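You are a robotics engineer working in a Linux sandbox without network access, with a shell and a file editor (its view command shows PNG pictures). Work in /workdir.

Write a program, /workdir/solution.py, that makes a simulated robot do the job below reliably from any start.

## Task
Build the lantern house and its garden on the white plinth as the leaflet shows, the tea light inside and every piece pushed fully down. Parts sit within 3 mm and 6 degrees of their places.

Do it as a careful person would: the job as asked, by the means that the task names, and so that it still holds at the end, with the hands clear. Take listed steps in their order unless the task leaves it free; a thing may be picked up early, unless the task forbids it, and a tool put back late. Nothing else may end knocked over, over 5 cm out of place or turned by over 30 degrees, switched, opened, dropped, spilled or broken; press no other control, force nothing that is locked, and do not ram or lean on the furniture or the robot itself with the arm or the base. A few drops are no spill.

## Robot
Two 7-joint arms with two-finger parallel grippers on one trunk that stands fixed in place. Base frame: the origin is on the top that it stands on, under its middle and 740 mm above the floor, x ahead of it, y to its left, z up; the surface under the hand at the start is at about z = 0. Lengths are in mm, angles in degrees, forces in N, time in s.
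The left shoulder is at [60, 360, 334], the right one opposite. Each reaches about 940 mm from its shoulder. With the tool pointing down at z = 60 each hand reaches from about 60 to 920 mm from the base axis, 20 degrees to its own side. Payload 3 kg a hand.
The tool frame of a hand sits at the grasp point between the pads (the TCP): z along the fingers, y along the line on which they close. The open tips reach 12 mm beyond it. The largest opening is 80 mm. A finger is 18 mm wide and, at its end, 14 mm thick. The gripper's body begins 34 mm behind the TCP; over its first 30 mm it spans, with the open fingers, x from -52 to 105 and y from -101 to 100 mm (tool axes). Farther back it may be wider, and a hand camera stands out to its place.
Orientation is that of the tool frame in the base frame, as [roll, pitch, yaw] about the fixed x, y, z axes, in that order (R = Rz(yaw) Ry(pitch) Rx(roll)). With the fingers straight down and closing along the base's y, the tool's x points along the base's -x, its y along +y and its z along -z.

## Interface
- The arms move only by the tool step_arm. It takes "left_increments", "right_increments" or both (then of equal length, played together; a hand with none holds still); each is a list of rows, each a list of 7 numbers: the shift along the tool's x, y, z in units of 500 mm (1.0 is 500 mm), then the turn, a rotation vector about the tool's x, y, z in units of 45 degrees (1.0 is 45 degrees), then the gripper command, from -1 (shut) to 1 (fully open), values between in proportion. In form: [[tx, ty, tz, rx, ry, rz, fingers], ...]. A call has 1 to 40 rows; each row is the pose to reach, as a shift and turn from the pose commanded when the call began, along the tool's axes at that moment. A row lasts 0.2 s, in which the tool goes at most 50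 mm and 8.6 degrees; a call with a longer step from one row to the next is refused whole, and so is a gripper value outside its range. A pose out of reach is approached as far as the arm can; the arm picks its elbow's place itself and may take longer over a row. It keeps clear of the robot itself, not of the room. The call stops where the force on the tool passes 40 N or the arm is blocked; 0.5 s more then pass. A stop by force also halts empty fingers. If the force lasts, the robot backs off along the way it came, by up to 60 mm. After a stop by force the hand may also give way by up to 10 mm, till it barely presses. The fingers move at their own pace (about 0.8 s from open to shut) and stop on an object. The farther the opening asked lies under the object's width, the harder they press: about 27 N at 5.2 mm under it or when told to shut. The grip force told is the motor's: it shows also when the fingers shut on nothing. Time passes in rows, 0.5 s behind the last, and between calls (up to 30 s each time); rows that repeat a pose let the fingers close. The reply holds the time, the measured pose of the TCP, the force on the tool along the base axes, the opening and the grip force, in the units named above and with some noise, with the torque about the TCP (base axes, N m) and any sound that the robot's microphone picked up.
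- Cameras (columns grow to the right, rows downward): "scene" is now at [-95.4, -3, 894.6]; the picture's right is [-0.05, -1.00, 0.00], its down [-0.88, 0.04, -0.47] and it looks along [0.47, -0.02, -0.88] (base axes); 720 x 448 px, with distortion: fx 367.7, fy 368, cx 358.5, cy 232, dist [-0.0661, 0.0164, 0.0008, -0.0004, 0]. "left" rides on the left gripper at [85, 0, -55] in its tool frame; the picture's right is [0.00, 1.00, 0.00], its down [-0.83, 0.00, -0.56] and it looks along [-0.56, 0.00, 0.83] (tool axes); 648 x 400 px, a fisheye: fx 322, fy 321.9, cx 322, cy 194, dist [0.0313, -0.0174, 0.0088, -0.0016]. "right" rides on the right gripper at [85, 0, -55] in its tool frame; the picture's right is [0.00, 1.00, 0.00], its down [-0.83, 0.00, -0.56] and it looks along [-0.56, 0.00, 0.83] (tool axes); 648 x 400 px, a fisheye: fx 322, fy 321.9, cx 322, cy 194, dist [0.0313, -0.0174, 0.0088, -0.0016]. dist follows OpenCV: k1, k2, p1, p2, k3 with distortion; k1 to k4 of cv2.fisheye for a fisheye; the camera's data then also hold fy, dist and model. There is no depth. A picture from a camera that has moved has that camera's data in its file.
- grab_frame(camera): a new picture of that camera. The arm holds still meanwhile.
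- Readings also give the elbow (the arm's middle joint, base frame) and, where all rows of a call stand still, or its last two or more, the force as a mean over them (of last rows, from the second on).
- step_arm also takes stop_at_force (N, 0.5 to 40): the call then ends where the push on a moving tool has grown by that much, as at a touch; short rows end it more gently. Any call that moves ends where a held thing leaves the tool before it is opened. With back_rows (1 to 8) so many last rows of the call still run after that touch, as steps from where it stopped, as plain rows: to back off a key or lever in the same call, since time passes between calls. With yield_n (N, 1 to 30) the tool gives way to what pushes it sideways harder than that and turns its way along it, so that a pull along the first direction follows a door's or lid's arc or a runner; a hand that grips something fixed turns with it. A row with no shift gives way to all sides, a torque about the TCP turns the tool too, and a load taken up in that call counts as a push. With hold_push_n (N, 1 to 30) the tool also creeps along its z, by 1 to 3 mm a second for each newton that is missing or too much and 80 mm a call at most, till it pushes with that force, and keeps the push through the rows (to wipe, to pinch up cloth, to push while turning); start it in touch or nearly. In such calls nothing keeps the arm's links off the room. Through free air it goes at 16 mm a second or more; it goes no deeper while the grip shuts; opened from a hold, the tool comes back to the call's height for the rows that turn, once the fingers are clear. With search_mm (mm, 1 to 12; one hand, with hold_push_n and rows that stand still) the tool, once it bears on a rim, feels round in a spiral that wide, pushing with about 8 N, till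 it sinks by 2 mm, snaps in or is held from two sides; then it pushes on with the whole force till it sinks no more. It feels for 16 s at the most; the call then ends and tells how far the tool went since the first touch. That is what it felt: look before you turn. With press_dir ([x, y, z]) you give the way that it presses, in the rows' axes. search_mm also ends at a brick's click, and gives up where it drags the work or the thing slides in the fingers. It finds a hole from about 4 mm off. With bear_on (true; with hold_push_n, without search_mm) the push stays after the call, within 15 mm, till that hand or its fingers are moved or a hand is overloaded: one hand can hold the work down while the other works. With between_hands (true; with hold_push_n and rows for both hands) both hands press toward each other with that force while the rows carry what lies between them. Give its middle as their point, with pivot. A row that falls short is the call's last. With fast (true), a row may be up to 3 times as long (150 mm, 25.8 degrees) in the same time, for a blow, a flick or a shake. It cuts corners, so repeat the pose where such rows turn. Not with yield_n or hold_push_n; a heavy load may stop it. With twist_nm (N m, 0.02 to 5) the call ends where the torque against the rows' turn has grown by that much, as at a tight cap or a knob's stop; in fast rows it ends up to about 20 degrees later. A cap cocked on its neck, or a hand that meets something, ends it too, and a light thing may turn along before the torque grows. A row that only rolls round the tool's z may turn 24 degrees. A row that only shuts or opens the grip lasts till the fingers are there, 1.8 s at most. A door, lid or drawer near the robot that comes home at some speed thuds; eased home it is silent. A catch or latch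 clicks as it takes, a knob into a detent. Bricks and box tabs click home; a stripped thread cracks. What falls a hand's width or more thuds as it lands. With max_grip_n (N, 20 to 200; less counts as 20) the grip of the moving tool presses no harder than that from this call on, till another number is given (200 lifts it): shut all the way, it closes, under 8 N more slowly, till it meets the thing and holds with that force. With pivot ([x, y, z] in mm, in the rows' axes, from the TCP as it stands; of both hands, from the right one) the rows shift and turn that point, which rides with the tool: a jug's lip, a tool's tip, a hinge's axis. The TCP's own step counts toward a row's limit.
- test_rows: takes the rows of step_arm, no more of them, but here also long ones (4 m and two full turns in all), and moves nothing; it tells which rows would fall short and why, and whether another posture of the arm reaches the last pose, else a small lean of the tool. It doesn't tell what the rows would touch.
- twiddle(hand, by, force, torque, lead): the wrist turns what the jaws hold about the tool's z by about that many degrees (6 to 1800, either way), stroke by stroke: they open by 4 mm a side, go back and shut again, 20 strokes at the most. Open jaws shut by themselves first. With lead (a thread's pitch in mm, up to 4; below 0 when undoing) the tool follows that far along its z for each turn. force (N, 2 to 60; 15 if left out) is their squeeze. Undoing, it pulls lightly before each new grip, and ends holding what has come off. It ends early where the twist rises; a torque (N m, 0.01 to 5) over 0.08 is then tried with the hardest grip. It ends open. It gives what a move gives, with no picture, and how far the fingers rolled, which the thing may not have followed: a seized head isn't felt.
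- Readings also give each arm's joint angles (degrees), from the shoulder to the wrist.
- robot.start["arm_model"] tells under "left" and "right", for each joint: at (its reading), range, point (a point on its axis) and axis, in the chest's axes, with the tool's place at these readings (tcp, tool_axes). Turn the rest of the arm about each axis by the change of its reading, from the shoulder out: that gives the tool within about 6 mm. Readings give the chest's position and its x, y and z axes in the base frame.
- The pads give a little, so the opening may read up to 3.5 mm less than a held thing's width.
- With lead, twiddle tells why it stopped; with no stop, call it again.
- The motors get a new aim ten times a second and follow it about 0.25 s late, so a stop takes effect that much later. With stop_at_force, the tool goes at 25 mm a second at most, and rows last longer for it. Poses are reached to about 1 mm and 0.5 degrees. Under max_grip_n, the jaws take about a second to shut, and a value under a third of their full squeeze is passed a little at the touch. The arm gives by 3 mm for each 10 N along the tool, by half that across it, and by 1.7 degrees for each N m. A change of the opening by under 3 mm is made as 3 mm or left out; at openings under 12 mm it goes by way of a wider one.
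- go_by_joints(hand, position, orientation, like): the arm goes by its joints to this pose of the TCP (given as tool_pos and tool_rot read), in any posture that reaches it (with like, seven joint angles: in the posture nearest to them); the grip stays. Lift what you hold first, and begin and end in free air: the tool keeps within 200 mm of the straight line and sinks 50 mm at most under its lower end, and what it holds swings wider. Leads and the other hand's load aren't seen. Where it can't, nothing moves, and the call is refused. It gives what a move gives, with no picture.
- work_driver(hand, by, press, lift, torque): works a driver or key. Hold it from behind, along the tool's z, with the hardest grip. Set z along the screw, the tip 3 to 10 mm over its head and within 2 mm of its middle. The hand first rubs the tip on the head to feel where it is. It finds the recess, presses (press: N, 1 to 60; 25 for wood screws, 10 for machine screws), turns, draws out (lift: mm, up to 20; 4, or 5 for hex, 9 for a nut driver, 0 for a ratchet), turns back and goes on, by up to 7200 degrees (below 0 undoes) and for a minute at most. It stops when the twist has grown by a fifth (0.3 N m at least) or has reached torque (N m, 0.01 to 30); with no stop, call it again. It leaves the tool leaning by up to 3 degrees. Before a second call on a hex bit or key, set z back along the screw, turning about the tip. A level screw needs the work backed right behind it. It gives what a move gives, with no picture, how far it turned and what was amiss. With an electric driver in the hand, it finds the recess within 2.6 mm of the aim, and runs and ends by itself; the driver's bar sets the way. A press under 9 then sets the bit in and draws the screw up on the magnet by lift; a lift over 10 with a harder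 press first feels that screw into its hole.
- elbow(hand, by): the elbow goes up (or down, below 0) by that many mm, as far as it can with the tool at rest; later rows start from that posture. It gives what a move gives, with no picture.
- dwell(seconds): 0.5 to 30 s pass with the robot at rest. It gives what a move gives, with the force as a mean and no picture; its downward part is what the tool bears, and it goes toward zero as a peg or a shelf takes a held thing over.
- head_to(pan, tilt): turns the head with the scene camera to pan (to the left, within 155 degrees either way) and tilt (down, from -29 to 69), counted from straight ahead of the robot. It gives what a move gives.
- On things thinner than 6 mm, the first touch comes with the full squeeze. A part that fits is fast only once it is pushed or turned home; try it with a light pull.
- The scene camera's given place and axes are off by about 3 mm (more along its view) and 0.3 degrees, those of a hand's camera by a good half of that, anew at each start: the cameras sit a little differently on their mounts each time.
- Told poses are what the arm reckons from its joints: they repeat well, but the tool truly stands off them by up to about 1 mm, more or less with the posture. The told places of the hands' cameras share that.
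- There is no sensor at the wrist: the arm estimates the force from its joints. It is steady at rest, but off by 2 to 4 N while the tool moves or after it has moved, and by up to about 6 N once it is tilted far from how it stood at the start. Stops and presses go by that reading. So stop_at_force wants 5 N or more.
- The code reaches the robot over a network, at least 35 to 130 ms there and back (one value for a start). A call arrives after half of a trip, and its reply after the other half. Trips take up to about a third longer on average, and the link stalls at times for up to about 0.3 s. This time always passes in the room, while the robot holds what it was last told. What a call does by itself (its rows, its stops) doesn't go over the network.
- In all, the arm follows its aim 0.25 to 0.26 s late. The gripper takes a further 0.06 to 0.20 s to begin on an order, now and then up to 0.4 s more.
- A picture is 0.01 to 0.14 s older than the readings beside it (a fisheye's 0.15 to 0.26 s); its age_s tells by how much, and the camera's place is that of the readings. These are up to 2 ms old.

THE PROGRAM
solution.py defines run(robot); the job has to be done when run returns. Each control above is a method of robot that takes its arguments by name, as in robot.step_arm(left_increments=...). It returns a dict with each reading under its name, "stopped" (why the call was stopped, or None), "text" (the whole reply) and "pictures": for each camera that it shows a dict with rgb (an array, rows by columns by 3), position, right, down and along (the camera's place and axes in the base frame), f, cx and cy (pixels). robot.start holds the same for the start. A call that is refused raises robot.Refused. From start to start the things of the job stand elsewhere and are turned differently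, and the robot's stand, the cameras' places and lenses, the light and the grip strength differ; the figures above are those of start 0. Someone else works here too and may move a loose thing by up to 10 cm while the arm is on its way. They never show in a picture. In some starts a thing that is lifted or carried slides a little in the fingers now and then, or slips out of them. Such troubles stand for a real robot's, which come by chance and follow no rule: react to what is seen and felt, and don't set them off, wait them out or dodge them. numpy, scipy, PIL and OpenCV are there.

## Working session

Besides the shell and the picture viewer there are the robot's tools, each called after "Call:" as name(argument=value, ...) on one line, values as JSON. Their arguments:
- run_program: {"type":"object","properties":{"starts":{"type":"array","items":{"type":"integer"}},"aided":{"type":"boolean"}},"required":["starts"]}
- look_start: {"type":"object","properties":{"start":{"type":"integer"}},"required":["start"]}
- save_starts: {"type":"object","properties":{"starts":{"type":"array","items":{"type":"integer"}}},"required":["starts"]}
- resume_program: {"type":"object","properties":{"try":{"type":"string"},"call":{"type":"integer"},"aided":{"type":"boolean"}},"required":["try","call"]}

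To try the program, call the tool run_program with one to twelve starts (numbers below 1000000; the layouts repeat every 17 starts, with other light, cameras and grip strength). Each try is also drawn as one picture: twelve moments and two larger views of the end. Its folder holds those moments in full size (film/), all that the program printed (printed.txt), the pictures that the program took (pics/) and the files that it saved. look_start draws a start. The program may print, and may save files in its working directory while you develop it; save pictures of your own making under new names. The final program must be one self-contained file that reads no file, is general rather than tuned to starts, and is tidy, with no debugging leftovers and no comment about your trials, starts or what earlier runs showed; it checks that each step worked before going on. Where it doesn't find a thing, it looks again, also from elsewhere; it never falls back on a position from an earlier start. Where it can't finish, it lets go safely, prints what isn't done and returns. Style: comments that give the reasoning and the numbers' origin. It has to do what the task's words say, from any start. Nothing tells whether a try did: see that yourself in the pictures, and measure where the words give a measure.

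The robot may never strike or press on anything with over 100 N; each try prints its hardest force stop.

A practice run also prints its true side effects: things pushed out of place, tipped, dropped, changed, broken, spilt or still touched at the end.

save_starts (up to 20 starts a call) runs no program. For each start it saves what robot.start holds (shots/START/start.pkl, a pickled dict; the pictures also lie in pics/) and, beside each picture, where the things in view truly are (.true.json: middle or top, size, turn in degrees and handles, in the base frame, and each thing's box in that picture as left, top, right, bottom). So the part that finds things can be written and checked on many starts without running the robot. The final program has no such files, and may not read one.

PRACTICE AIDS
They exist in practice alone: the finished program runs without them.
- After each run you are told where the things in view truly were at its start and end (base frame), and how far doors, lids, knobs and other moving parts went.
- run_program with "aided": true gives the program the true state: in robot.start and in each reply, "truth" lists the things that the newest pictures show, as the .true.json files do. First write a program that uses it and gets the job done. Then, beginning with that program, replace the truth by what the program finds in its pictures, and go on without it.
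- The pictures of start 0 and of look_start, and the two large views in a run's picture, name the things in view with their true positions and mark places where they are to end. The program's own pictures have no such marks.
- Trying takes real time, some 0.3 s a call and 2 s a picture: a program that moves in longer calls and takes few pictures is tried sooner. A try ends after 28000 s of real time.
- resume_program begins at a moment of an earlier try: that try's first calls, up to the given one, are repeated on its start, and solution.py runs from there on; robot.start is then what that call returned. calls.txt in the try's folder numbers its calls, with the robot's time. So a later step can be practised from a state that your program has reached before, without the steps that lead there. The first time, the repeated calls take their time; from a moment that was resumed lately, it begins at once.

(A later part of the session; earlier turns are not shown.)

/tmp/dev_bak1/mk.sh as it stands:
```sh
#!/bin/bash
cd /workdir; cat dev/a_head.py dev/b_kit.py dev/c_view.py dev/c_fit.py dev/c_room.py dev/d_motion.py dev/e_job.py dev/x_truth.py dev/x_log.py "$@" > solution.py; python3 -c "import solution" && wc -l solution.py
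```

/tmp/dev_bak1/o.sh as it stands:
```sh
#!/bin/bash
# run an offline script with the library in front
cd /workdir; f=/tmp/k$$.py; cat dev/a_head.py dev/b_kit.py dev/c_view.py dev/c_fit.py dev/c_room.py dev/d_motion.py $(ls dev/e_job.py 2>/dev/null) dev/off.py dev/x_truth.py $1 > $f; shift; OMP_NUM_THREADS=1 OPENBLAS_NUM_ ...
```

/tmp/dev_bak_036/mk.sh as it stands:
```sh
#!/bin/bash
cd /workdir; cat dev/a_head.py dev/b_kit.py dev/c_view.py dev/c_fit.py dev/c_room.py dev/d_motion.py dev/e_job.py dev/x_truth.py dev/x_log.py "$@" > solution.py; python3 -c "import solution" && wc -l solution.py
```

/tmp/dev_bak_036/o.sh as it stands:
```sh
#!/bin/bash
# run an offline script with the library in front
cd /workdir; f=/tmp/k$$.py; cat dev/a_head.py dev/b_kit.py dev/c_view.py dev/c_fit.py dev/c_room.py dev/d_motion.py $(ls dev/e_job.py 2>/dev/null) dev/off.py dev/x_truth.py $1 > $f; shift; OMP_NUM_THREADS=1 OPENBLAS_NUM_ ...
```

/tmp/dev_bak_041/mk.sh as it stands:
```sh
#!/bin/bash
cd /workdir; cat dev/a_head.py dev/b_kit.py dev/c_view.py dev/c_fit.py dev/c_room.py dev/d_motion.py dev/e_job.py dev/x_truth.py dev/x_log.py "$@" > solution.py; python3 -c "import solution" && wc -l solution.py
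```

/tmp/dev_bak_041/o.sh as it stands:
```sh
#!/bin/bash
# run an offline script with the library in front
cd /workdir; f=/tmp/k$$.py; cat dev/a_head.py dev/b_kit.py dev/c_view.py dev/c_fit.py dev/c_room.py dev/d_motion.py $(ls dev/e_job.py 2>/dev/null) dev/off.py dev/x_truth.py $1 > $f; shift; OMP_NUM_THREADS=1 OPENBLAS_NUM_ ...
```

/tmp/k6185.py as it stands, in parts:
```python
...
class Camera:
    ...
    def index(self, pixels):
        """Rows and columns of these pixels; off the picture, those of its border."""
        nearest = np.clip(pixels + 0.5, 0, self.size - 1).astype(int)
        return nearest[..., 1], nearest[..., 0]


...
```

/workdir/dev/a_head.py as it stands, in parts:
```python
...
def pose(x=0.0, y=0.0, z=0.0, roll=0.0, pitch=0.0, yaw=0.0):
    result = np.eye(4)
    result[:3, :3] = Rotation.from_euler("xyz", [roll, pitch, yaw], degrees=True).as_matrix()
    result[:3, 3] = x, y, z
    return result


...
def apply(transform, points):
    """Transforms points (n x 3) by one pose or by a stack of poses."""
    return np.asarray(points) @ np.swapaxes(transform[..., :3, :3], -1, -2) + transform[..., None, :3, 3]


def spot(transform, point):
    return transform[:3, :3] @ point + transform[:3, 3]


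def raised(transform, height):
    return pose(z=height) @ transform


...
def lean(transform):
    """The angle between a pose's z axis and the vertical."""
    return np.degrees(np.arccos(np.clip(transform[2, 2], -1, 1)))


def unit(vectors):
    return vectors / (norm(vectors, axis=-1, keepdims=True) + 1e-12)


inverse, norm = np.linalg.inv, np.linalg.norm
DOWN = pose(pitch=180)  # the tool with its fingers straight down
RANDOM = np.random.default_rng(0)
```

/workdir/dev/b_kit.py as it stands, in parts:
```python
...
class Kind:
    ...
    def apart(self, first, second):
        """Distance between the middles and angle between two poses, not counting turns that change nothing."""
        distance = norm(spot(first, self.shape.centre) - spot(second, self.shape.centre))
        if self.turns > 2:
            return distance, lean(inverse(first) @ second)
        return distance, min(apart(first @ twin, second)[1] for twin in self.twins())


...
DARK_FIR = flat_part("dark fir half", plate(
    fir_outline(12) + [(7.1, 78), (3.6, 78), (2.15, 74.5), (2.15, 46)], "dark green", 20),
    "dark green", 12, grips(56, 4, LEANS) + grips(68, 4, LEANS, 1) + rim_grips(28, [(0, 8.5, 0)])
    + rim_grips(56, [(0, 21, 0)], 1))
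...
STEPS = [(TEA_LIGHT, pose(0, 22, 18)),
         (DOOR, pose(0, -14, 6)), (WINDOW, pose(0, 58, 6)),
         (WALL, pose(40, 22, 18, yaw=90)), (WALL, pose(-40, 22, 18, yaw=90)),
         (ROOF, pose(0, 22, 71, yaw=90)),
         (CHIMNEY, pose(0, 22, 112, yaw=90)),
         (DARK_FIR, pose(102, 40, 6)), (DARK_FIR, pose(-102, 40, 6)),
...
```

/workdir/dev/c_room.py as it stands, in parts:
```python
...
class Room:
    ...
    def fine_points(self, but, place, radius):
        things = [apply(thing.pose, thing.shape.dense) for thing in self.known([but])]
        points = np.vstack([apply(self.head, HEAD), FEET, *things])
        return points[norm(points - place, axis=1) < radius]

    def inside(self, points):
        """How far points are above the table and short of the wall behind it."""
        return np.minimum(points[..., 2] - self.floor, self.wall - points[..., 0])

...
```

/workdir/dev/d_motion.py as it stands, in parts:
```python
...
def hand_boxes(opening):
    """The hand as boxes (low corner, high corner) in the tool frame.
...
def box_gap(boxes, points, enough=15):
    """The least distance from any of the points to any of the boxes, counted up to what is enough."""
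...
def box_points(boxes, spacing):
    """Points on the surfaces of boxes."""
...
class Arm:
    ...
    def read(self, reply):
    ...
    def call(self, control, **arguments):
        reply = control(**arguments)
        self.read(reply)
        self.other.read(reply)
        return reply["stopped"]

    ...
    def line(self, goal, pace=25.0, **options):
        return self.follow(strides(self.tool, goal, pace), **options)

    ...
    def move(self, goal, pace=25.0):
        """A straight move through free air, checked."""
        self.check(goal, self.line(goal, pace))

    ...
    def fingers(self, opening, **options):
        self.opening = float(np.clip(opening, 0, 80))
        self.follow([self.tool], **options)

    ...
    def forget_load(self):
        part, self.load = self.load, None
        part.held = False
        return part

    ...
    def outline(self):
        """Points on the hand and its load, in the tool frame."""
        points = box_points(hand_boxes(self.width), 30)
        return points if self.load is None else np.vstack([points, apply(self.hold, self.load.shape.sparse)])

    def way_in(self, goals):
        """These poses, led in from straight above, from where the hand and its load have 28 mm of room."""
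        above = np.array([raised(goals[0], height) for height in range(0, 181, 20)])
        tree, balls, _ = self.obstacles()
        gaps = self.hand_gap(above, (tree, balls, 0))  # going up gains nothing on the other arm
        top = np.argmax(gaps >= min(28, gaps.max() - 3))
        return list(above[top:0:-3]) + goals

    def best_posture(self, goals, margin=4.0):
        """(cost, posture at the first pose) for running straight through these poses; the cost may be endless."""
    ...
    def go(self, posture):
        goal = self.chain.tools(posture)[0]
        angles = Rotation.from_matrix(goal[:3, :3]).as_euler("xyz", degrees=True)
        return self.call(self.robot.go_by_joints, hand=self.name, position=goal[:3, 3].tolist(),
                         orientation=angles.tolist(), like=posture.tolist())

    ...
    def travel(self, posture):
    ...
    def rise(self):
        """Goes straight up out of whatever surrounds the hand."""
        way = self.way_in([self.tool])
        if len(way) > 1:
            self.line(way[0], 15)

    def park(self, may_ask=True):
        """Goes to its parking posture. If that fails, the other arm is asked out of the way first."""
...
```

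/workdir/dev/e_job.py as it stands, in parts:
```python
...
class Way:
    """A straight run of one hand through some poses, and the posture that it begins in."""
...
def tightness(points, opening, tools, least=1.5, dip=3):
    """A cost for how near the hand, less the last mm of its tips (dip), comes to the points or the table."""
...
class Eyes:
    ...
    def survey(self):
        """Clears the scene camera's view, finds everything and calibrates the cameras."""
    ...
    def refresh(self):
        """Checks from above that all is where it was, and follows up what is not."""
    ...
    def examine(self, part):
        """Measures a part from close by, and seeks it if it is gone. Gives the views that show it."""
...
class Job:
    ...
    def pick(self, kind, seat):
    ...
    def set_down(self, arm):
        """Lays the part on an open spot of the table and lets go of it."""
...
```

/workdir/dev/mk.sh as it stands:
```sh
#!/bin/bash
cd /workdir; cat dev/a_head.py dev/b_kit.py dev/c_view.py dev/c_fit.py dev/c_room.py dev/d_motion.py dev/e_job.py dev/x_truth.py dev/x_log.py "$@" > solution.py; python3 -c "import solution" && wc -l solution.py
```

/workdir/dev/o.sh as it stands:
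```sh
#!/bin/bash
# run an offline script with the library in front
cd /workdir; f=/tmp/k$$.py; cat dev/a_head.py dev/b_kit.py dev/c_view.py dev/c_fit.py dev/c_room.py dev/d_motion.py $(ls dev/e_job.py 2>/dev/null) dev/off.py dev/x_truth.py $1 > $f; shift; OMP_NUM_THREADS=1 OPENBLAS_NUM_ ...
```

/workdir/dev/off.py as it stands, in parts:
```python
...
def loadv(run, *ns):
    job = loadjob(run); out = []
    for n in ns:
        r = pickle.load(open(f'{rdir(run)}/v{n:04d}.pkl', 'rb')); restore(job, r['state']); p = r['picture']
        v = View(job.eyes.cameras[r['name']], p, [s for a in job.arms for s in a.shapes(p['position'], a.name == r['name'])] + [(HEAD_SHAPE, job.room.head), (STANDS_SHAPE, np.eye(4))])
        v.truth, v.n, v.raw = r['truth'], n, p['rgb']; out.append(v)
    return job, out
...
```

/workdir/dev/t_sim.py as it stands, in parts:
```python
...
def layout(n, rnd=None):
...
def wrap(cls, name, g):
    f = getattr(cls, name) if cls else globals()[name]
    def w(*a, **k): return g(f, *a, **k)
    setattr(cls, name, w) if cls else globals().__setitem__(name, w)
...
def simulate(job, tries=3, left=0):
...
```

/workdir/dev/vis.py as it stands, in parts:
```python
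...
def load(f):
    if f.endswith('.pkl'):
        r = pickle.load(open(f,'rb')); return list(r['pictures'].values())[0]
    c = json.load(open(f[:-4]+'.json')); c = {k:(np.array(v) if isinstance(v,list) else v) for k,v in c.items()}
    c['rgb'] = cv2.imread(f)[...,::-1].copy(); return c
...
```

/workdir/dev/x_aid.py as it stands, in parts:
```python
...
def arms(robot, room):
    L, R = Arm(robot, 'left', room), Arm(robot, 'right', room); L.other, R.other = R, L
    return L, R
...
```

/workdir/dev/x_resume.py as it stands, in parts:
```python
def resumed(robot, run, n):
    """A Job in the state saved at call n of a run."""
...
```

View /tmp/a.png

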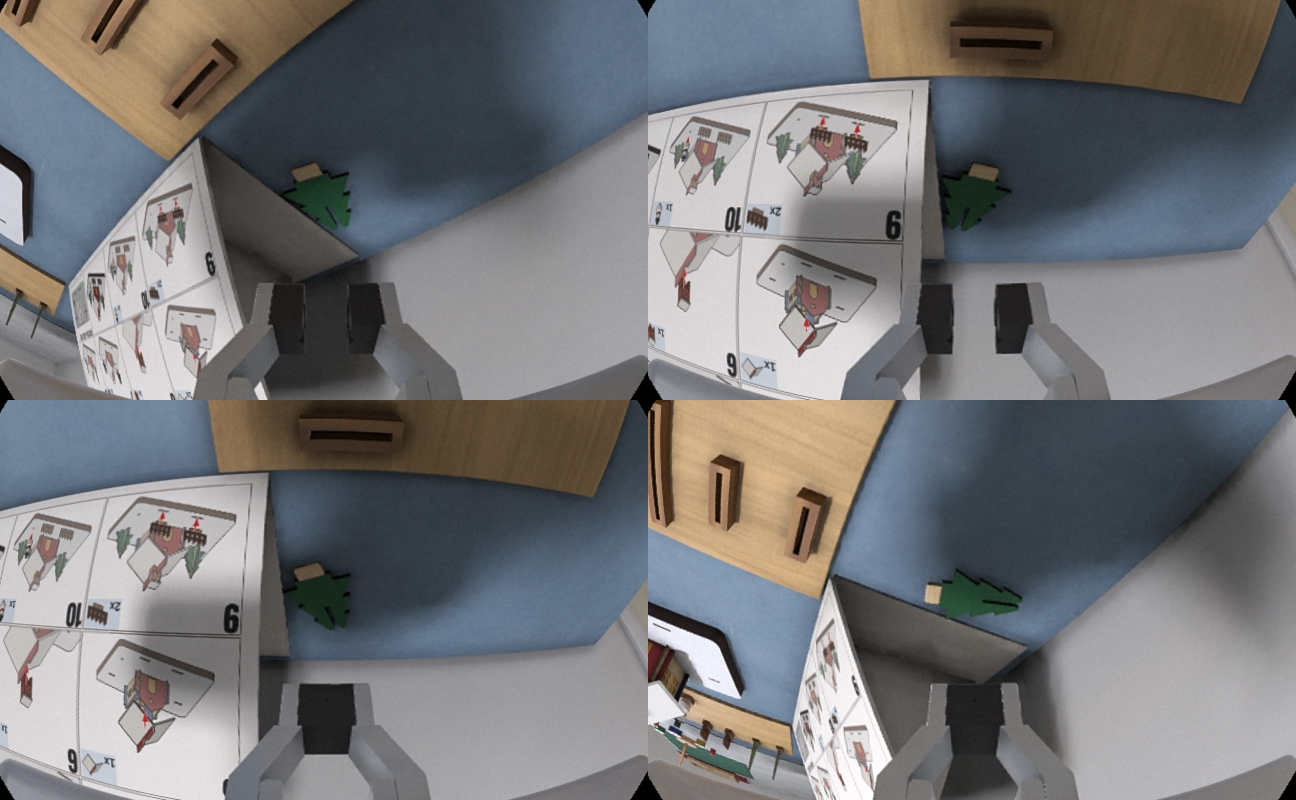

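```bash
cd /workdir; cat dev/x_resume.py dev/x_onestep.py; sed -n 430,452p runs/041_start98/calls.txt | cut -c1-150; grep -c REFUSED runs/041_start98/log.txt; grep -n "#[0-9]* REFUSED" runs/041_start98/log.txt | head; python3 - <<'E'
import pickle
r=pickle.load(open('/workdir/runs/041_start98/v0448.pkl','rb'))
for t in r['truth']:
    if 'leaflet' in t['name']: print(t)
E
```

```text
def resumed(robot, run, n):
    """A Job in the state saved at call n of a run."""
    import glob
    now, robot.start = robot.start, pickle.load(open(f'/workdir/runs/{run}/start.pkl', 'rb'))
    pickle.dump(robot.start, open('start.pkl', 'wb'))
    job = Job(robot); f = glob.glob(f'/workdir/runs/{run}/[sv]{n:04d}.pkl')[0]; s = pickle.load(open(f, 'rb'))
    restore(job, s.get('state', s)); robot.n = n
    for a in job.arms: a.read(now)
    return job
def finish(job):
    job.eyes.survey = lambda: None
    global Job; C = Job; Job = lambda robot: job
    real_run(job.robot)

def experiment(robot):
    import glob
    now = robot.start; best = None
    for f in glob.glob('/workdir/runs/0[3-9]*/s0*.pkl'):
        r = pickle.load(open(f, 'rb'))['reply']
        d = abs(r['time'] - now['time']) + np.abs(np.subtract(r['left_joint angles'], now['left_joint angles'])).sum() + np.abs(np.subtract(r['right_joint angles'], now['right_joint angles'])).sum()
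        best = min(best or (d, f), (d, f))
    print('resume', best)
    job = resumed(robot, best[1].split('/')[-2], int(best[1][-8:-4]))
    try: job.persist(job.step, 12); r = 'seated'
    except Trouble as e: r = f'FAILED {e}'
    job.stand_back(); print(r)
430 839.1 s step_arm
431 840.2 s dwell
432 840.4 s grab_frame
433 840.5 s grab_frame
434 845.5 s go_by_joints
435 848.5 s go_by_joints
436 850.8 s go_by_joints
437 851.9 s dwell
438 852.1 s grab_frame
439 855.7 s go_by_joints
440 856.8 s dwell
441 856.9 s grab_frame
442 860.1 s go_by_joints
443 861.2 s dwell
444 861.3 s grab_frame
445 887.7 s step_arm
446 892.4 s go_by_joints
447 894.2 s step_arm
448 896.4 s step_arm
449 898.6 s step_arm
450 899.5 s step_arm
451 901.1 s step_arm
452 903.1 s step_arm
10
19:    #61 REFUSED go_by_joints: it found no way there; nothing moved
73:    #213 REFUSED go_by_joints: it found no way there; nothing moved
76:    #215 REFUSED go_by_joints: it found no way there; nothing moved
147:    #415 REFUSED go_by_joints: it found no way there; nothing moved
228:    #583 REFUSED go_by_joints: it found no way there; nothing moved
{'name': 'house leaflet', 'centre': [580.0, -55.0, 133.0], 'size': [420.0, 193.0, 265.0], 'yaw': -90.0, 'tilt': 0, 'foot_top_z': [0.0, 265.0]}
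```

```bash
cd /workdir; cat > /tmp/x_drag.py <<'E'

def experiment(robot):
    job = resumed(robot, '041_start98', 448); room = job.room; arm = job.arms[0]
    t = [p for p in room.parts if p.kind is DARK_FIR and p.base is None][0]
    def truth():
        robot.grab_frame(camera='left')
        return min((np.array(x['centre']) for x in robot.truth if x['name'] == t.name), key=lambda c: c[2])
    arm.fingers(0)
    for bearing, slant, yaw, length, force in ((90, 40, 90, 50, 6), (90, 40, 0, 50, 6), (90, 40, 180, 50, 6), (90, 0, 0, 40, 6), (90, 30, 45, 40, 6), (90, 30, 90, 40, 6), (-90, 20, 0, 40, 4)):
        ahead = pose(yaw=bearing)[:3, 0]
        tool = pose(yaw=90) @ pose(pitch=slant) @ pose(yaw=yaw) @ DOWN
        tips = apply(tool, box_points(hand_boxes(0)[:2], 300)); low = tips[tips[:, 2] < tips[:, 2].min() + 0.1].mean(0)
        c = spot(t.pose, [0, 0, 33]); c[2] = 4
        tool = pose(*c - low) @ tool
        goals = arm.way_in([raised(tool, 30), tool, pose(*ahead * length) @ tool])
        cost, posture = arm.best_posture(goals)
        tight = tightness(room.fine_points(t, c, 300), 0, goals)
        if cost == np.inf or tight == np.inf: print('Trying again, as no way', slant, yaw, cost, tight); continue
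        arm.travel(posture); arm.move(raised(tool, 30), 15); before = truth()
        arm.move(raised(tool, 6), 8); arm.line(raised(tool, -3), 2, stop_at_force=5); z = arm.tool[2, 3] - tool[2, 3]
        r = arm.line(pose(*ahead * length) @ arm.tool, 4, hold_push_n=force, press_dir=(-arm.tool[2, :3]).tolist()); f = arm.force; d = arm.tool[:3, 3] - tool[:3, 3]
        arm.line(raised(arm.tool, 30), 8); moved = truth() - before
        print('Trying again, as ', slant, yaw, moved[:2], d, f, round(z, 1), r)
        t.pose = pose(*moved) @ t.pose
    print('done')
E
dev/mk.sh dev/x_resume.py /tmp/x_drag.py
```

```text
2424 solution.py
```

Call:
resume_program(try="041_start98", call=444, aided=true)

```text
start 98: the program ran to its end; ended at 859 s after 1 calls; force stops 0; side effects: none; picture: runs/042_start98/film.png
truly, at the start (base frame, mm): house plinth middle [246.0, -112.0, 11.0], turned -173.0 degrees; battery tea light middle [209.0, 236.0, 27.0], turned -177.0 degrees; door gable middle [390.0, 195.0, 62.0], turned -90.0 degrees; window gable middle [455.0, 195.0, 62.0], turned -90.0 degrees; side wall middle [260.0, 195.0, 36.0], turned -90.0 degrees; dark fir half middle [325.0, 325.0, 47.0], turned -90.0 degrees; pale fir half middle [403.0, -484.0, 48.0], turned -86.0 degrees; picket fence middle [274.0, -493.0, 28.0], turned -86.0 degrees; side wall middle [325.0, 195.0, 36.0], turned -90.0 degrees; dark fir half middle [390.0, 325.0, 47.0], turned -90.0 degrees; pale fir half middle [463.0, -480.0, 48.0], turned -86.0 degrees; picket fence middle [333.0, -489.0, 28.0], turned -86.0 degrees; house roof middle [370.0, -362.0, 41.0], turned -109.0 degrees; brick chimney middle [262.0, -393.0, 30.0], turned -86.0 degrees; wooden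 snowman middle [257.0, -328.0, 43.0], turned -86.0 degrees; house leaflet middle [580.0, -55.0, 133.0], turned -90.0 degrees
truly, at the end (base frame, mm): house plinth middle [246.0, -112.0, 11.0], turned -173.0 degrees; window gable middle [254.0, -170.0, 60.0], turned -173.0 degrees; side wall middle [209.0, -139.0, 46.0], turned 97.0 degrees; dark fir half middle [662.0, 205.0, 2.0], turned 131.0 degrees; pale fir half middle [403.0, -484.0, 48.0], turned -86.0 degrees; picket fence middle [274.0, -493.0, 28.0], turned -86.0 degrees; side wall middle [289.0, -129.0, 46.0], turned -83.0 degrees; dark fir half middle [150.0, -164.0, 45.0], turned 6.0 degrees; pale fir half middle [463.0, -480.0, 48.0], turned -86.0 degrees; picket fence middle [333.0, -489.0, 28.0], turned -86.0 degrees; house roof middle [249.0, -134.0, 103.0], turned 7.0 degrees; brick chimney middle [249.0, -134.0, 134.0], turned -173.0 degrees; wooden snowman middle [257.0, -328.0, 43.0], turned -86.0 degrees; parts board middle [330.0, 250.0, 10.0], turned -90.0 degrees; house leaflet middle [580.0, -55.0, 133.0], turned -90.0 degrees; parts board middle [338.0, -413.0, 10.0], turned -86.0 degrees
no way 40 90 inf inf
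no way 40 0 0.9216651043336541 inf
no way 40 180 1.369784918462669 inf
no way 0 0 inf inf
no way 30 45 2.8170683828470975 inf
no way 30 90 inf inf
no way 20 0 inf inf
done
```

```bash
cd /workdir; cat > /tmp/x_drag.py <<'E'

def experiment(robot):
    job = resumed(robot, '041_start98', 448); room = job.room; arm = job.arms[0]
    t = [p for p in room.parts if p.kind is DARK_FIR and p.base is None][0]
    def truth():
        robot.grab_frame(camera='left')
        return min((np.array(x['centre']) for x in robot.truth if x['name'] == t.name), key=lambda c: c[2])
    arm.fingers(0)
    for bearing, slants, yaws, length, force in ((120, (0, 40), (0, 360), 50, 6), (120, (0, 40), (0, 0), 50, 6), (120, (0, 0), (0, 360), 40, 6), (90, (15, 25), (90, 90), 40, 6), (90, (20, 40), (135, 135), 40, 6), (-90, (20, 40), (180, 180), 40, 6), (90, (5, 10), (135, 135), 40, 4)):
        job.eyes.examine(t)
        ahead = pose(yaw=bearing)[:3, 0]; best = Way()
        for _ in range(300):
            slant, yaw = RANDOM.uniform(*slants) * RANDOM.choice([-1, 1]), RANDOM.uniform(*yaws)
            tool = pose(yaw=RANDOM.uniform(0, 360)) @ pose(pitch=slant) @ pose(yaw=yaw) @ DOWN
            tips = apply(tool, box_points(hand_boxes(0)[:2], 300)); low = tips[tips[:, 2] < tips[:, 2].min() + 0.1].mean(0)
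            c = spot(t.pose, [0, 0, 33]); c[2] = 4
            tool = pose(*c - low) @ tool
            goals = [raised(tool, 30), tool, pose(*ahead * length) @ tool]
            tight = tightness(room.fine_points(t, c, 300), 0, goals)
            if tight == np.inf or room.inside(apply(tool, arm.outline()) + [0, 0, 50]).min() < 8: continue
            cost, posture = arm.best_posture(arm.way_in(goals))
            if cost < 10: break
        else: print('Trying again, as no way', slants, yaws); continue
        arm.travel(posture); arm.move(raised(tool, 30), 15); before = truth()
        arm.move(raised(tool, 6), 8); arm.line(raised(tool, -3), 2, stop_at_force=5); z = arm.tool[2, 3] - tool[2, 3]
        r = arm.line(pose(*ahead * length) @ arm.tool, 4, hold_push_n=force, press_dir=(-arm.tool[2, :3]).tolist()); f = arm.force; d = arm.tool[:3, 3] - tool[:3, 3]
        arm.line(raised(arm.tool, 30), 8); moved = truth() - before
        print('RES', round(slant), round(yaw), moved[:2], d, f, round(z, 1), r)
        t.pose = pose(*moved) @ t.pose
    print('done')
E
dev/mk.sh dev/x_resume.py /tmp/x_drag.py
```

```text
2429 solution.py
```

Call:
resume_program(try="041_start98", call=444, aided=true)

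```text
start 98: the program ran to its end; ended at 933 s after 48 calls; force stops 0; side effects: none; picture: runs/043_start98/film.png
truly, at the start (base frame, mm): house plinth middle [246.0, -112.0, 11.0], turned -173.0 degrees; battery tea light middle [209.0, 236.0, 27.0], turned -177.0 degrees; door gable middle [390.0, 195.0, 62.0], turned -90.0 degrees; window gable middle [455.0, 195.0, 62.0], turned -90.0 degrees; side wall middle [260.0, 195.0, 36.0], turned -90.0 degrees; dark fir half middle [325.0, 325.0, 47.0], turned -90.0 degrees; pale fir half middle [403.0, -484.0, 48.0], turned -86.0 degrees; picket fence middle [274.0, -493.0, 28.0], turned -86.0 degrees; side wall middle [325.0, 195.0, 36.0], turned -90.0 degrees; dark fir half middle [390.0, 325.0, 47.0], turned -90.0 degrees; pale fir half middle [463.0, -480.0, 48.0], turned -86.0 degrees; picket fence middle [333.0, -489.0, 28.0], turned -86.0 degrees; house roof middle [370.0, -362.0, 41.0], turned -109.0 degrees; brick chimney middle [262.0, -393.0, 30.0], turned -86.0 degrees; wooden snowman middle [257.0, -328.0, 43.0], turned -86.0 degrees; house leaflet middle [580.0, -55.0, 133.0], turned -90.0 degrees
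truly, at the end (base frame, mm): house plinth middle [246.0, -112.0, 11.0], turned -173.0 degrees; door gable middle [245.0, -98.0, 60.0], turned -173.0 degrees; window gable middle [254.0, -170.0, 60.0], turned -173.0 degrees; side wall middle [209.0, -139.0, 46.0], turned 97.0 degrees; dark fir half middle [662.0, 205.0, 2.0], turned 131.0 degrees; pale fir half middle [403.0, -484.0, 48.0], turned -86.0 degrees; picket fence middle [274.0, -493.0, 28.0], turned -86.0 degrees; side wall middle [289.0, -129.0, 46.0], turned -83.0 degrees; dark fir half middle [150.0, -164.0, 45.0], turned 6.0 degrees; pale fir half middle [463.0, -480.0, 48.0], turned -86.0 degrees; picket fence middle [333.0, -489.0, 28.0], turned -86.0 degrees; house roof middle [249.0, -134.0, 103.0], turned 7.0 degrees; brick chimney middle [249.0, -134.0, 134.0], turned -173.0 degrees; wooden snowman middle [257.0, -328.0, 43.0], turned -86.0 degrees; parts board middle [330.0, 250.0, 10.0], turned -90.0 degrees; house leaflet middle [580.0, -55.0, 133.0], turned -90.0 degrees
no way (0, 40) (0, 360)
no way (0, 40) (0, 0)
no way (0, 0) (0, 360)
no way (15, 25) (90, 90)
no way (20, 40) (135, 135)
no way (20, 40) (180, 180)
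no way (5, 10) (135, 135)
done
```

```bash
cd /workdir; grep -v "  locate\*" runs/043_start98/log.txt | cut -c1-200
```

```text
  locate dark fir half [458, 461] True [s0.99 c0.85 g0.83 e0.91] [661.8 204.7   1.9] yaw -49 lean 90 TRUE d [ 0.2  0.1 -0.1] tilt 90 [6.7] 0.1s
Trying again, as no way (0, 40) (0, 360)
OFF left [ -3.5  13.8  12.9 136.2   8.7  20.6 -38.9] [ 20.7   3.1  -2.8 144.6  -9.3  21.4  26.1] [ 13.2   3.    4.5 144.6 -10.1  21.6  26.4]
  locate dark fir half [464, 467] True [s0.99 c0.83 g0.81 e0.92] [662.  204.2   1.7] yaw -49 lean 90 TRUE d [ 0.4 -0.5 -0.3] tilt 90 [6.7] 0.1s
Trying again, as no way (0, 40) (0, 0)
OFF left [ -2.1  13.7  11.7 136.1   9.2  20.7 -39.2] [ 20.7   3.1  -2.8 144.6  -9.4  21.4  26.2] [ 14.6   3.1   3.2 144.6 -10.9  21.4  27.3]
  locate dark fir half [470, 473] True [s0.98 c0.82 g0.80 e0.93] [661.9 204.5   1.6] yaw -49 lean 90 TRUE d [ 0.3 -0.1 -0.4] tilt 90 [6.7] 0.1s
Trying again, as no way (0, 0) (0, 360)
OFF left [ -4.6  13.9  14.  136.2   7.6  20.3 -38.3] [ 19.6   3.1  -1.7 144.6  -9.5  21.3  26.2] [ 12.1   3.    5.6 144.7 -11.3  21.3  27.7]
  locate dark fir half [476, 479] True [s0.99 c0.83 g0.81 e0.93] [662.1 204.4   1.3] yaw -49 lean 90 TRUE d [ 0.5 -0.3 -0.7] tilt 90 [6.8] 0.1s
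Trying again, as no way (15, 25) (90, 90)
  locate dark fir half [482, 485] True [s0.99 c0.80 g0.77 e0.94] [661.9 204.4   1.8] yaw -49 lean 90 TRUE d [ 0.2 -0.3 -0.2] tilt 90 [6.6] 0.1s
Trying again, as no way (20, 40) (135, 135)
  locate dark fir half [488, 491] True [s0.99 c0.85 g0.83 e0.91] [662.1 204.4   1.2] yaw -49 lean 90 TRUE d [ 0.5 -0.3 -0.8] tilt 90 [6.8] 0.1s
Trying again, as no way (20, 40) (180, 180)
OFF left [ 23.7   3.1  -5.8 144.5  -9.1  21.6  25.9] [  4.5   4.9   3.3 141.5  14.6  24.3 -45.2] [ 12.2   4.8  -4.3 141.5  16.2  24.4 -46.3]
  locate dark fir half [493, 496] True [s0.98 c0.82 g0.79 e0.93] [662.  204.4   1.6] yaw -49 lean 90 TRUE d [ 0.4 -0.3 -0.4] tilt 90 [6.6] 0.1s
Trying again, as no way (5, 10) (135, 135)
done
```

```bash
cd /workdir; cat > /tmp/tt.py <<'E'
job,V=loadv('043_start98',461); room=job.room; arm=job.arms[0]
t=[p for p in room.parts if p.kind is DARK_FIR and p.base is None][0]
print(t.centre, room.wall, room.floor)
ahead=pose(yaw=120)[:3,0]; n=0
for _ in range(300):
    slant, yaw = RANDOM.uniform(0,40), RANDOM.uniform(0,360)
    tool = pose(yaw=RANDOM.uniform(0, 360)) @ pose(pitch=slant) @ pose(yaw=yaw) @ DOWN
    tips = apply(tool, box_points(hand_boxes(0)[:2], 300)); low = tips[tips[:, 2] < tips[:, 2].min() + 0.1].mean(0)
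    c = spot(t.pose, [0, 0, 33]); c[2] = 4
    tool = pose(*c - low) @ tool
    goals = [raised(tool, 30), tool, pose(*ahead * 50) @ tool]
    P=room.fine_points(t, c, 300)
    tight = tightness(P, 0, goals)
    b=hand_boxes(0); 
    if _<12: print(round(slant),round(yaw),tight, box_gap(b,np.vstack(apply(inverse(goals),P))), apply(np.array(goals), box_points(b, 300))[..., 2].min(), room.inside(apply(tool, arm.outline()) + [0, 0, 50]).min())
    n+= tight<np.inf and room.inside(apply(tool, arm.outline()) + [0, 0, 50]).min()>8
print(n)
E
dev/o.sh /tmp/tt.py
```

```text
[661.79 204.25   1.65] 700 0.0
25 97 0.14587948149433583 15.0 4.0 -104.95218330744058
1 293 0.021318192524984347 15.0 3.957563317041279 -57.431815727736875
24 263 inf 0.0 4.0 -56.3186390244025
37 294 inf 15.0 -10.896759259060378 -122.80569669707825
34 12 inf 0.0 4.0 -80.72957546997156
7 311 0.01126459962659343 7.979453513603764 4.000000000000002 -81.42160488025979
12 152 0.032715900057744385 15.0 4.0 -85.311214746014
5 241 inf 0.1501577842880124 4.0 -75.75866600877873
25 138 0.1363137666853511 15.0 4.0 -90.13010859196959
39 247 inf 0.0 -14.059006303952508 -42.85782093849775
28 140 0.16994182482398568 15.0 4.0 -100.6347196318028
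29 189 inf 10.703647279974819 -3.343902515091525 -48.52778603169713
0
```

```bash
cd /workdir; cat > /tmp/tt.py <<'E'
for f in sorted(glob.glob('runs/0[2-4]*/log.txt')):
    run=os.path.dirname(f); L=open(f).read().split('\n')
    for i,l in enumerate(L):
        if l.startswith('    #') and 'held thing left' in l and not any('DROP' in x for x in L[max(i-2,0):i+3]):
            n=int(l.split()[0][1:]); ss=[g for g in sorted(glob.glob(run+'/[sv]0*.pkl'),key=lambda g:int(g[-8:-4])) if int(g[-8:-4])>=n]
            if not ss: continue
            s=pickle.load(open(ss[0],'rb')); s=s.get('state',s); side='left' if 'left hand' in l else 'right'
            nxt=[x for x in L[i:] if x.startswith('  locate ') and 'True' in x and 'lean' in x][:1]
            m=re.search(r'locate ([a-z ]+) \[.*\] \[(.*?)\] yaw',nxt[0]) if nxt else None
            print(run[5:],n,int(ss[0][-8:-4])-n,l.split()[1],side,np.round(s['reply'][side+'_tool_pos']), m and (m[1],m[2]), L[-2][:30])
E
dev/o.sh /tmp/tt.py; sed -n 366,376p runs/041_start98/calls.txt
```

```text
021_start1 269 0 go_by_joints left [ 457. -165.  245.] ('roof', ' 458.5 -155.5   36.3') Stopped, as the picket fence i
024_start26 269 0 step_arm right [ 440. -160.   93.] ('roof', ' 439.4 -161.2   40.3') Stopped, as there was no room 
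031_start44 246 0 go_by_joints left [ 358. -241.  282.] ('roof', ' 271.2 -350.5   39.5') The lantern house and its gard
031_start44 647 0 step_arm right [ 319. -503.   90.] ('picket fence', ' 318.9 -485.    29.7') The lantern house and its gard
032_start51 49 0 go_by_joints right [431.  40.  73.] ('tea light', '430.4  41.2  37.4') The lantern house and its gard
032_start61 294 0 go_by_joints right [ 467. -729.  243.] ('chimney', '520.5 -25.3  23.2') Stopped, as there was no room 
036_start73 104 3 go_by_joints right [ 380. -470.  400.] ('tea light', '-20.8  27.1  21.5') Stopped, as there was no room 
041_start89 76 0 go_by_joints right [233. -58.  94.] ('tea light', '234.3 -58.5  41.2') The lantern house and its gard
041_start98 377 0 go_by_joints left [567. 252. 353.] ('dark fir half', '590.1 179.9   1.7') Stopped, as there was no room 
366 722.8 s grab_frame
367 724.3 s step_arm
368 726.5 s step_arm
369 727.7 s step_arm
370 729.3 s step_arm
371 730.4 s step_arm
372 733.2 s go_by_joints
373 735.1 s go_by_joints
374 736.7 s go_by_joints
375 738.1 s step_arm
376 741.2 s go_by_joints
```

```bash
cd /workdir; cat > /tmp/x_drag.py <<'E'

def experiment(robot):
    job = Job(robot); room = job.room; job.eyes.survey(); job.eyes.refresh()
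    arm = job.arms[0]
    for j, d in ((0, -2), (0, -4), (0, -8), (0, -16), (0, 30), (0, -60), (0, 60), (6, 10), (6, -30), (6, 90), (6, -70)):
        q = arm.posture.copy(); q[j] += d; t0, p = arm.call(robot.dwell, seconds=0.5) or arm.reply['time'], arm.tool
        arm.go(q); print('GO', j, d, round(apart(p, arm.tool)[0]), round(arm.reply['time'] - t0, 2), np.abs(arm.posture - q).max())
    arm = job.pick(*STEPS[7]); t = arm.load
    job.set_down(arm)
    def truth():
        robot.grab_frame(camera=arm.name)
        return min((np.array(x['centre']) for x in robot.truth if x['name'] == t.name), key=lambda c: c[2])
    job.eyes.examine(t)
    if lean(t.pose) < 30:
        arm.fingers(0); tool = t.pose @ pose(0, 30, 70) @ DOWN
        arm.travel(arm.best_posture([raised(tool, 80)])[1]); arm.move(tool); arm.move(t.pose @ pose(0, -10, 70) @ DOWN, 5); arm.rise()
    arm.fingers(0); sign = 1; home = None
    for slants, yaws, length, force in (((20, 30), (0, 0), 40, 6), ((0, 0), (0, 360), 40, 6), ((15, 22), (90, 90), 40, 6), ((20, 40), (135, 135), 40, 6), ((40, 50), (180, 180), 40, 6), ((5, 10), (135, 135), 40, 4)):
        job.eyes.examine(t); arm.other.park()
        home = t.centre if home is None else home
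        ahead = unit((home - t.centre) * [1, 1, 0]) if norm(home - t.centre) > 15 else pose(yaw=180)[:3, 0]
        for _ in range(300):
            slant, yaw = RANDOM.uniform(*slants) * RANDOM.choice([-1, 1]), RANDOM.uniform(*yaws)
            tool = pose(yaw=RANDOM.uniform(0, 360)) @ pose(pitch=slant) @ pose(yaw=yaw) @ DOWN
            tips = apply(tool, box_points(hand_boxes(0)[:2], 300)); low = tips[tips[:, 2] < tips[:, 2].min() + 0.1].mean(0)
            c = spot(t.pose, [0, 0, 33]); c[2] += 2
            tool = pose(*c - low) @ tool
            goals = [raised(tool, 30), tool, pose(*ahead * length) @ tool]
            if tightness(room.fine_points(t, c, 300), 0, goals) == np.inf: continue
            cost, posture = arm.best_posture(arm.way_in(goals))
            if cost < 10: break
        else: print('Trying again, as no way', slants, yaws); continue
        arm.travel(posture); arm.move(raised(tool, 30), 15); before = truth()
        arm.move(raised(tool, 6), 8); arm.line(raised(tool, -3), 2, stop_at_force=5); z = arm.tool[2, 3] - tool[2, 3]
        r = arm.line(pose(*ahead * length) @ arm.tool, 4, hold_push_n=force, press_dir=(-arm.tool[2, :3]).tolist()); f = arm.force; d = arm.tool[:3, 3] - tool[:3, 3]
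        arm.line(raised(arm.tool, 30), 8); moved = truth() - before
        print('RES', round(slant), round(yaw), moved[:2], d, f, round(z, 1), r)
        t.pose = pose(*moved) @ t.pose
    print('done')
E
dev/mk.sh /tmp/x_drag.py
```

```text
2424 solution.py
```

Call:
run_program(starts=[0], aided=true)

```text
start 0: the program ran to its end; ended at 234 s after 123 calls; force stops 1, the hardest at 53 N; side effects: none; picture: runs/044_start0/film.png
truly, at the start (base frame, mm): house plinth middle [409.0, 40.0, 11.0], turned -89.0 degrees; battery tea light middle [175.0, 249.0, 19.0], turned 171.0 degrees; door gable middle [440.0, 295.0, 62.0], turned -90.0 degrees; window gable middle [505.0, 295.0, 62.0], turned -90.0 degrees; side wall middle [310.0, 295.0, 36.0], turned -90.0 degrees; dark fir half middle [375.0, 425.0, 47.0], turned -90.0 degrees; pale fir half middle [440.0, -335.0, 48.0], turned -90.0 degrees; picket fence middle [310.0, -335.0, 28.0], turned -90.0 degrees; side wall middle [375.0, 295.0, 36.0], turned -90.0 degrees; dark fir half middle [440.0, 425.0, 47.0], turned -90.0 degrees; pale fir half middle [500.0, -335.0, 48.0], turned -90.0 degrees; picket fence middle [370.0, -335.0, 28.0], turned -90.0 degrees; house roof middle [429.0, -200.0, 41.0], turned 50.0 degrees; brick chimney middle [314.0, -252.0, 30.0], turned -168.0 degrees; wooden snowman middle [317.0, -137.0, 42.0], turned 46.0 degrees; house leaflet middle [630.0, 45.0, 133.0], turned -90.0 degrees
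truly, at the end (base frame, mm): house plinth middle [409.0, 40.0, 11.0], turned -89.0 degrees; battery tea light middle [175.0, 249.0, 19.0], turned 171.0 degrees; window gable middle [505.0, 295.0, 62.0], turned -90.0 degrees; side wall middle [310.0, 295.0, 36.0], turned -90.0 degrees; dark fir half middle [260.0, 31.0, 2.0], turned -99.0 degrees; pale fir half middle [440.0, -335.0, 48.0], turned -90.0 degrees; picket fence middle [310.0, -335.0, 28.0], turned -90.0 degrees; side wall middle [375.0, 295.0, 36.0], turned -90.0 degrees; pale fir half middle [500.0, -335.0, 48.0], turned -90.0 degrees; picket fence middle [370.0, -335.0, 28.0], turned -90.0 degrees; house roof middle [429.0, -200.0, 41.0], turned 50.0 degrees; brick chimney middle [314.0, -252.0, 30.0], turned -168.0 degrees; wooden snowman middle [317.0, -137.0, 42.0], turned 46.0 degrees; parts board middle [380.0, -260.0, 10.0], turned -90.0 degrees; house leaflet middle [630.0, 45.0, 133.0], turned -90.0 degrees; parts board middle [380.0, 350.0, 10.0], turned -90.0 degrees
<run_path>.Trouble: the left arm did not arrive (stopped in row 3 (left hand): the force on the tool passed its limit at
```

```bash
cd /workdir; sed -n '/^GO/,$p' runs/044_start0/log.txt | grep -v "  locate\*\|^OFF" | cut -c1-200
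```

```text
GO 0 -2 12 0.9 0.9000000000000004
GO 0 -4 25 0.9 0.1999999999999993
GO 0 -8 48 1.0 0.10000000000000142
GO 0 -16 95 1.3 0.8000000000000007
GO 0 30 174 1.7 0.40000000000000213
GO 0 -60 338 2.5 1.2999999999999972
GO 0 60 337 2.5 0.699999999999994
GO 6 10 1 1.1 0.7000000000000011
GO 6 -30 0 1.5 0.6000000000000005
GO 6 90 1 2.9 0.3000000000000007
GO 6 -70 1 2.5 0.40000000000000036
  locate dark fir half [84] True [s0.86 c0.83 g0.71 e0.95] [ 0.   0.7  0.1  0.   0.  -0.1] 0.7 TRUE d [-0.3 -0.1 -0.1] tilt 0 dyaw -0.1
  plan 5.3 ('left', 4, 24, 15, 3) 3.3s
  locate dark fir half [84, 89] True [s0.87 c0.83 g0.63 e0.85] [ 0.2  0.4  0.3  0.  -0.  -0.9] 0.5 TRUE d [ 0.1 -0.2 -0.1] tilt 0 dyaw -1.0
  #92 take w 3.8 [s0.51 c0.91 g0.26 e0.71]
  #100 set down at [220.7   0.9 111.2] None
  locate dark fir half [109, 112] True [s0.99 c0.92 g0.90 e0.92] [263.9   5.5  21.4] yaw 7 lean 107 TRUE d [-0.5  0.5  0.6] tilt 107 [6.9] 0.1s
  locate dark fir half [116, 119] True [s0.99 c0.92 g0.90 e0.93] [263.8   5.5  21.4] yaw 7 lean 107 TRUE d [-0.6  0.4  0.6] tilt 107 [6.9] 0.1s
    #123 step_arm ['stopped in row 3 (left hand): the force on the tool passed its limit at 53 N (the readings are from after the ']
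Traceback (most recent call last):
  File "solution.py", line 2381, in run
    try: globals().get('experiment', real_run)(spy)
         ~~~~~~~~~~~~~~~~~~~~~~~~~~~~~~~~~~~~~^^^^^
  File "solution.py", line 2419, in experiment
    arm.move(raised(tool, 6), 8); arm.line(raised(tool, -3), 2, stop_at_force=5); z = arm.tool[2, 3] - tool[2, 3]
    ~~~~~~~~^^^^^^^^^^^^^^^^^^^^
  File "solution.py", line 1235, in move
    self.check(goal, self.line(goal, pace))
    ~~~~~~~~~~^^^^^^^^^^^^^^^^^^^^^^^^^^^^^
  File "solution.py", line 1241, in check
    raise Trouble(f"the {self.name} arm did not arrive ({stopped or 'out of reach'})")
<run_path>.Trouble: the left arm did not arrive (stopped in row 3 (left hand): the force on the tool passed its limit at 53 N (the readings are from after the stop); the commanded pose is now the meas
```

```bash
cd /workdir; sed '/^if __name__/,$d' dev/t_sim.py > /tmp/simlib.py; cat > /tmp/rec.py <<'E'
# record every loaded route request (state + goal) for offline work on the route planner
REC=[]
def st(job):
    things = job.room.bases + job.room.parts; ix = lambda t: None if t is None else things.index(t)
    return dict(things=[(t.pose, ix(t.base), t.place, t.held) for t in things], wall=job.room.wall, table=np.packbits(job.room.table), floor=job.room.floor, head=job.room.head, cams={},
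                arms=[(ix(a.load), a.hold, a.grip_width, a.opening, a.mount) for a in job.arms], reply={k: v for k, v in job.robot.r.items() if k not in ('pictures', 'truth','arm_model')})
def _(f,s,goal):
    if s.load is not None: REC.append((N,st(job),s.name,goal))
    return f(s,goal)
wrap(Arm,'route',_)
for N in eval(sys.argv[1]):
    job=layout(N)
    if job is None: continue
    print(N,simulate(job),flush=True)
pickle.dump(REC,open(f'/tmp/rec{sys.argv[2]}.pkl','wb'))
E
cat /tmp/simlib.py /tmp/rec.py > /tmp/r1.py; dev/o.sh /tmp/r1.py '[0,2,4,6,8,10,13,15]' a > /tmp/ra.txt 2>&1 & dev/o.sh /tmp/r1.py '[1,3,5,7,9,12,14,16]' b > /tmp/rb.txt 2>&1; wait; cat /tmp/ra.txt /tmp/rb.txt | cut -c1-200
```

```text
Still running in the background as job /tmp/bash_jobs.1000/3bfeed4204fa (pid 12374).
```

```bash
cd /workdir; python3 - <<'E'
s=open('/tmp/x_drag.py').read()
a=s.index("    for j, d in"); b=s.index("    def truth")
s=s[:a]+"""    arm = job.pick(*STEPS[7]); t = arm.load
    goal = pose(215, 70, 90, yaw=0) @ DOWN @ pose(roll=20)
    arm.travel(arm.best_posture([raised(goal, 100), goal])[1]); arm.move(goal, 10); arm.forget_load(); arm.fingers(70); arm.move(raised(goal, 100), 10)
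"""+s[b:]
a=s.index("    if lean(t.pose) < 30"); b=s.index("    arm.fingers(0); sign")
s=s[:a]+s[b:]
s=s.replace("        home = t.centre if","        assert abs(lean(t.pose @ pose(roll=90)) - 90) > 86\n        home = t.centre if").replace("pose(yaw=180)[:3, 0]","pose(yaw=-90)[:3, 0]")
open('/tmp/x_drag.py','w').write(s)
E
dev/mk.sh /tmp/x_drag.py
```

```text
2420 solution.py
```

Call:
run_program(starts=[0], aided=true)

```text
start 0: the program ran to its end; ended at 383 s after 195 calls; force stops 4, the hardest at 40 N; side effects: none; picture: runs/045_start0/film.png
truly, at the start (base frame, mm): house plinth middle [409.0, 40.0, 11.0], turned -89.0 degrees; battery tea light middle [175.0, 249.0, 19.0], turned 171.0 degrees; door gable middle [440.0, 295.0, 62.0], turned -90.0 degrees; window gable middle [505.0, 295.0, 62.0], turned -90.0 degrees; side wall middle [310.0, 295.0, 36.0], turned -90.0 degrees; dark fir half middle [375.0, 425.0, 47.0], turned -90.0 degrees; pale fir half middle [440.0, -335.0, 48.0], turned -90.0 degrees; picket fence middle [310.0, -335.0, 28.0], turned -90.0 degrees; side wall middle [375.0, 295.0, 36.0], turned -90.0 degrees; dark fir half middle [440.0, 425.0, 47.0], turned -90.0 degrees; pale fir half middle [500.0, -335.0, 48.0], turned -90.0 degrees; picket fence middle [370.0, -335.0, 28.0], turned -90.0 degrees; house roof middle [429.0, -200.0, 41.0], turned 50.0 degrees; brick chimney middle [314.0, -252.0, 30.0], turned -168.0 degrees; wooden snowman middle [317.0, -137.0, 42.0], turned 46.0 degrees; house leaflet middle [630.0, 45.0, 133.0], turned -90.0 degrees
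truly, at the end (base frame, mm): house plinth middle [409.0, 40.0, 11.0], turned -89.0 degrees; battery tea light middle [175.0, 249.0, 19.0], turned 171.0 degrees; door gable middle [440.0, 295.0, 62.0], turned -90.0 degrees; window gable middle [505.0, 295.0, 62.0], turned -90.0 degrees; dark fir half middle [213.0, 92.0, 2.0], turned -178.0 degrees; pale fir half middle [440.0, -335.0, 48.0], turned -90.0 degrees; picket fence middle [310.0, -335.0, 28.0], turned -90.0 degrees; pale fir half middle [500.0, -335.0, 48.0], turned -90.0 degrees; picket fence middle [370.0, -335.0, 28.0], turned -90.0 degrees; house roof middle [429.0, -200.0, 41.0], turned 50.0 degrees; brick chimney middle [314.0, -252.0, 30.0], turned -168.0 degrees; wooden snowman middle [317.0, -137.0, 42.0], turned 46.0 degrees; parts board middle [380.0, 350.0, 10.0], turned -90.0 degrees; parts board middle [380.0, -260.0, 10.0], turned -90.0 degrees; house leaflet middle [630.0, 45.0, 133.0], turned -90.0 degrees
done
```

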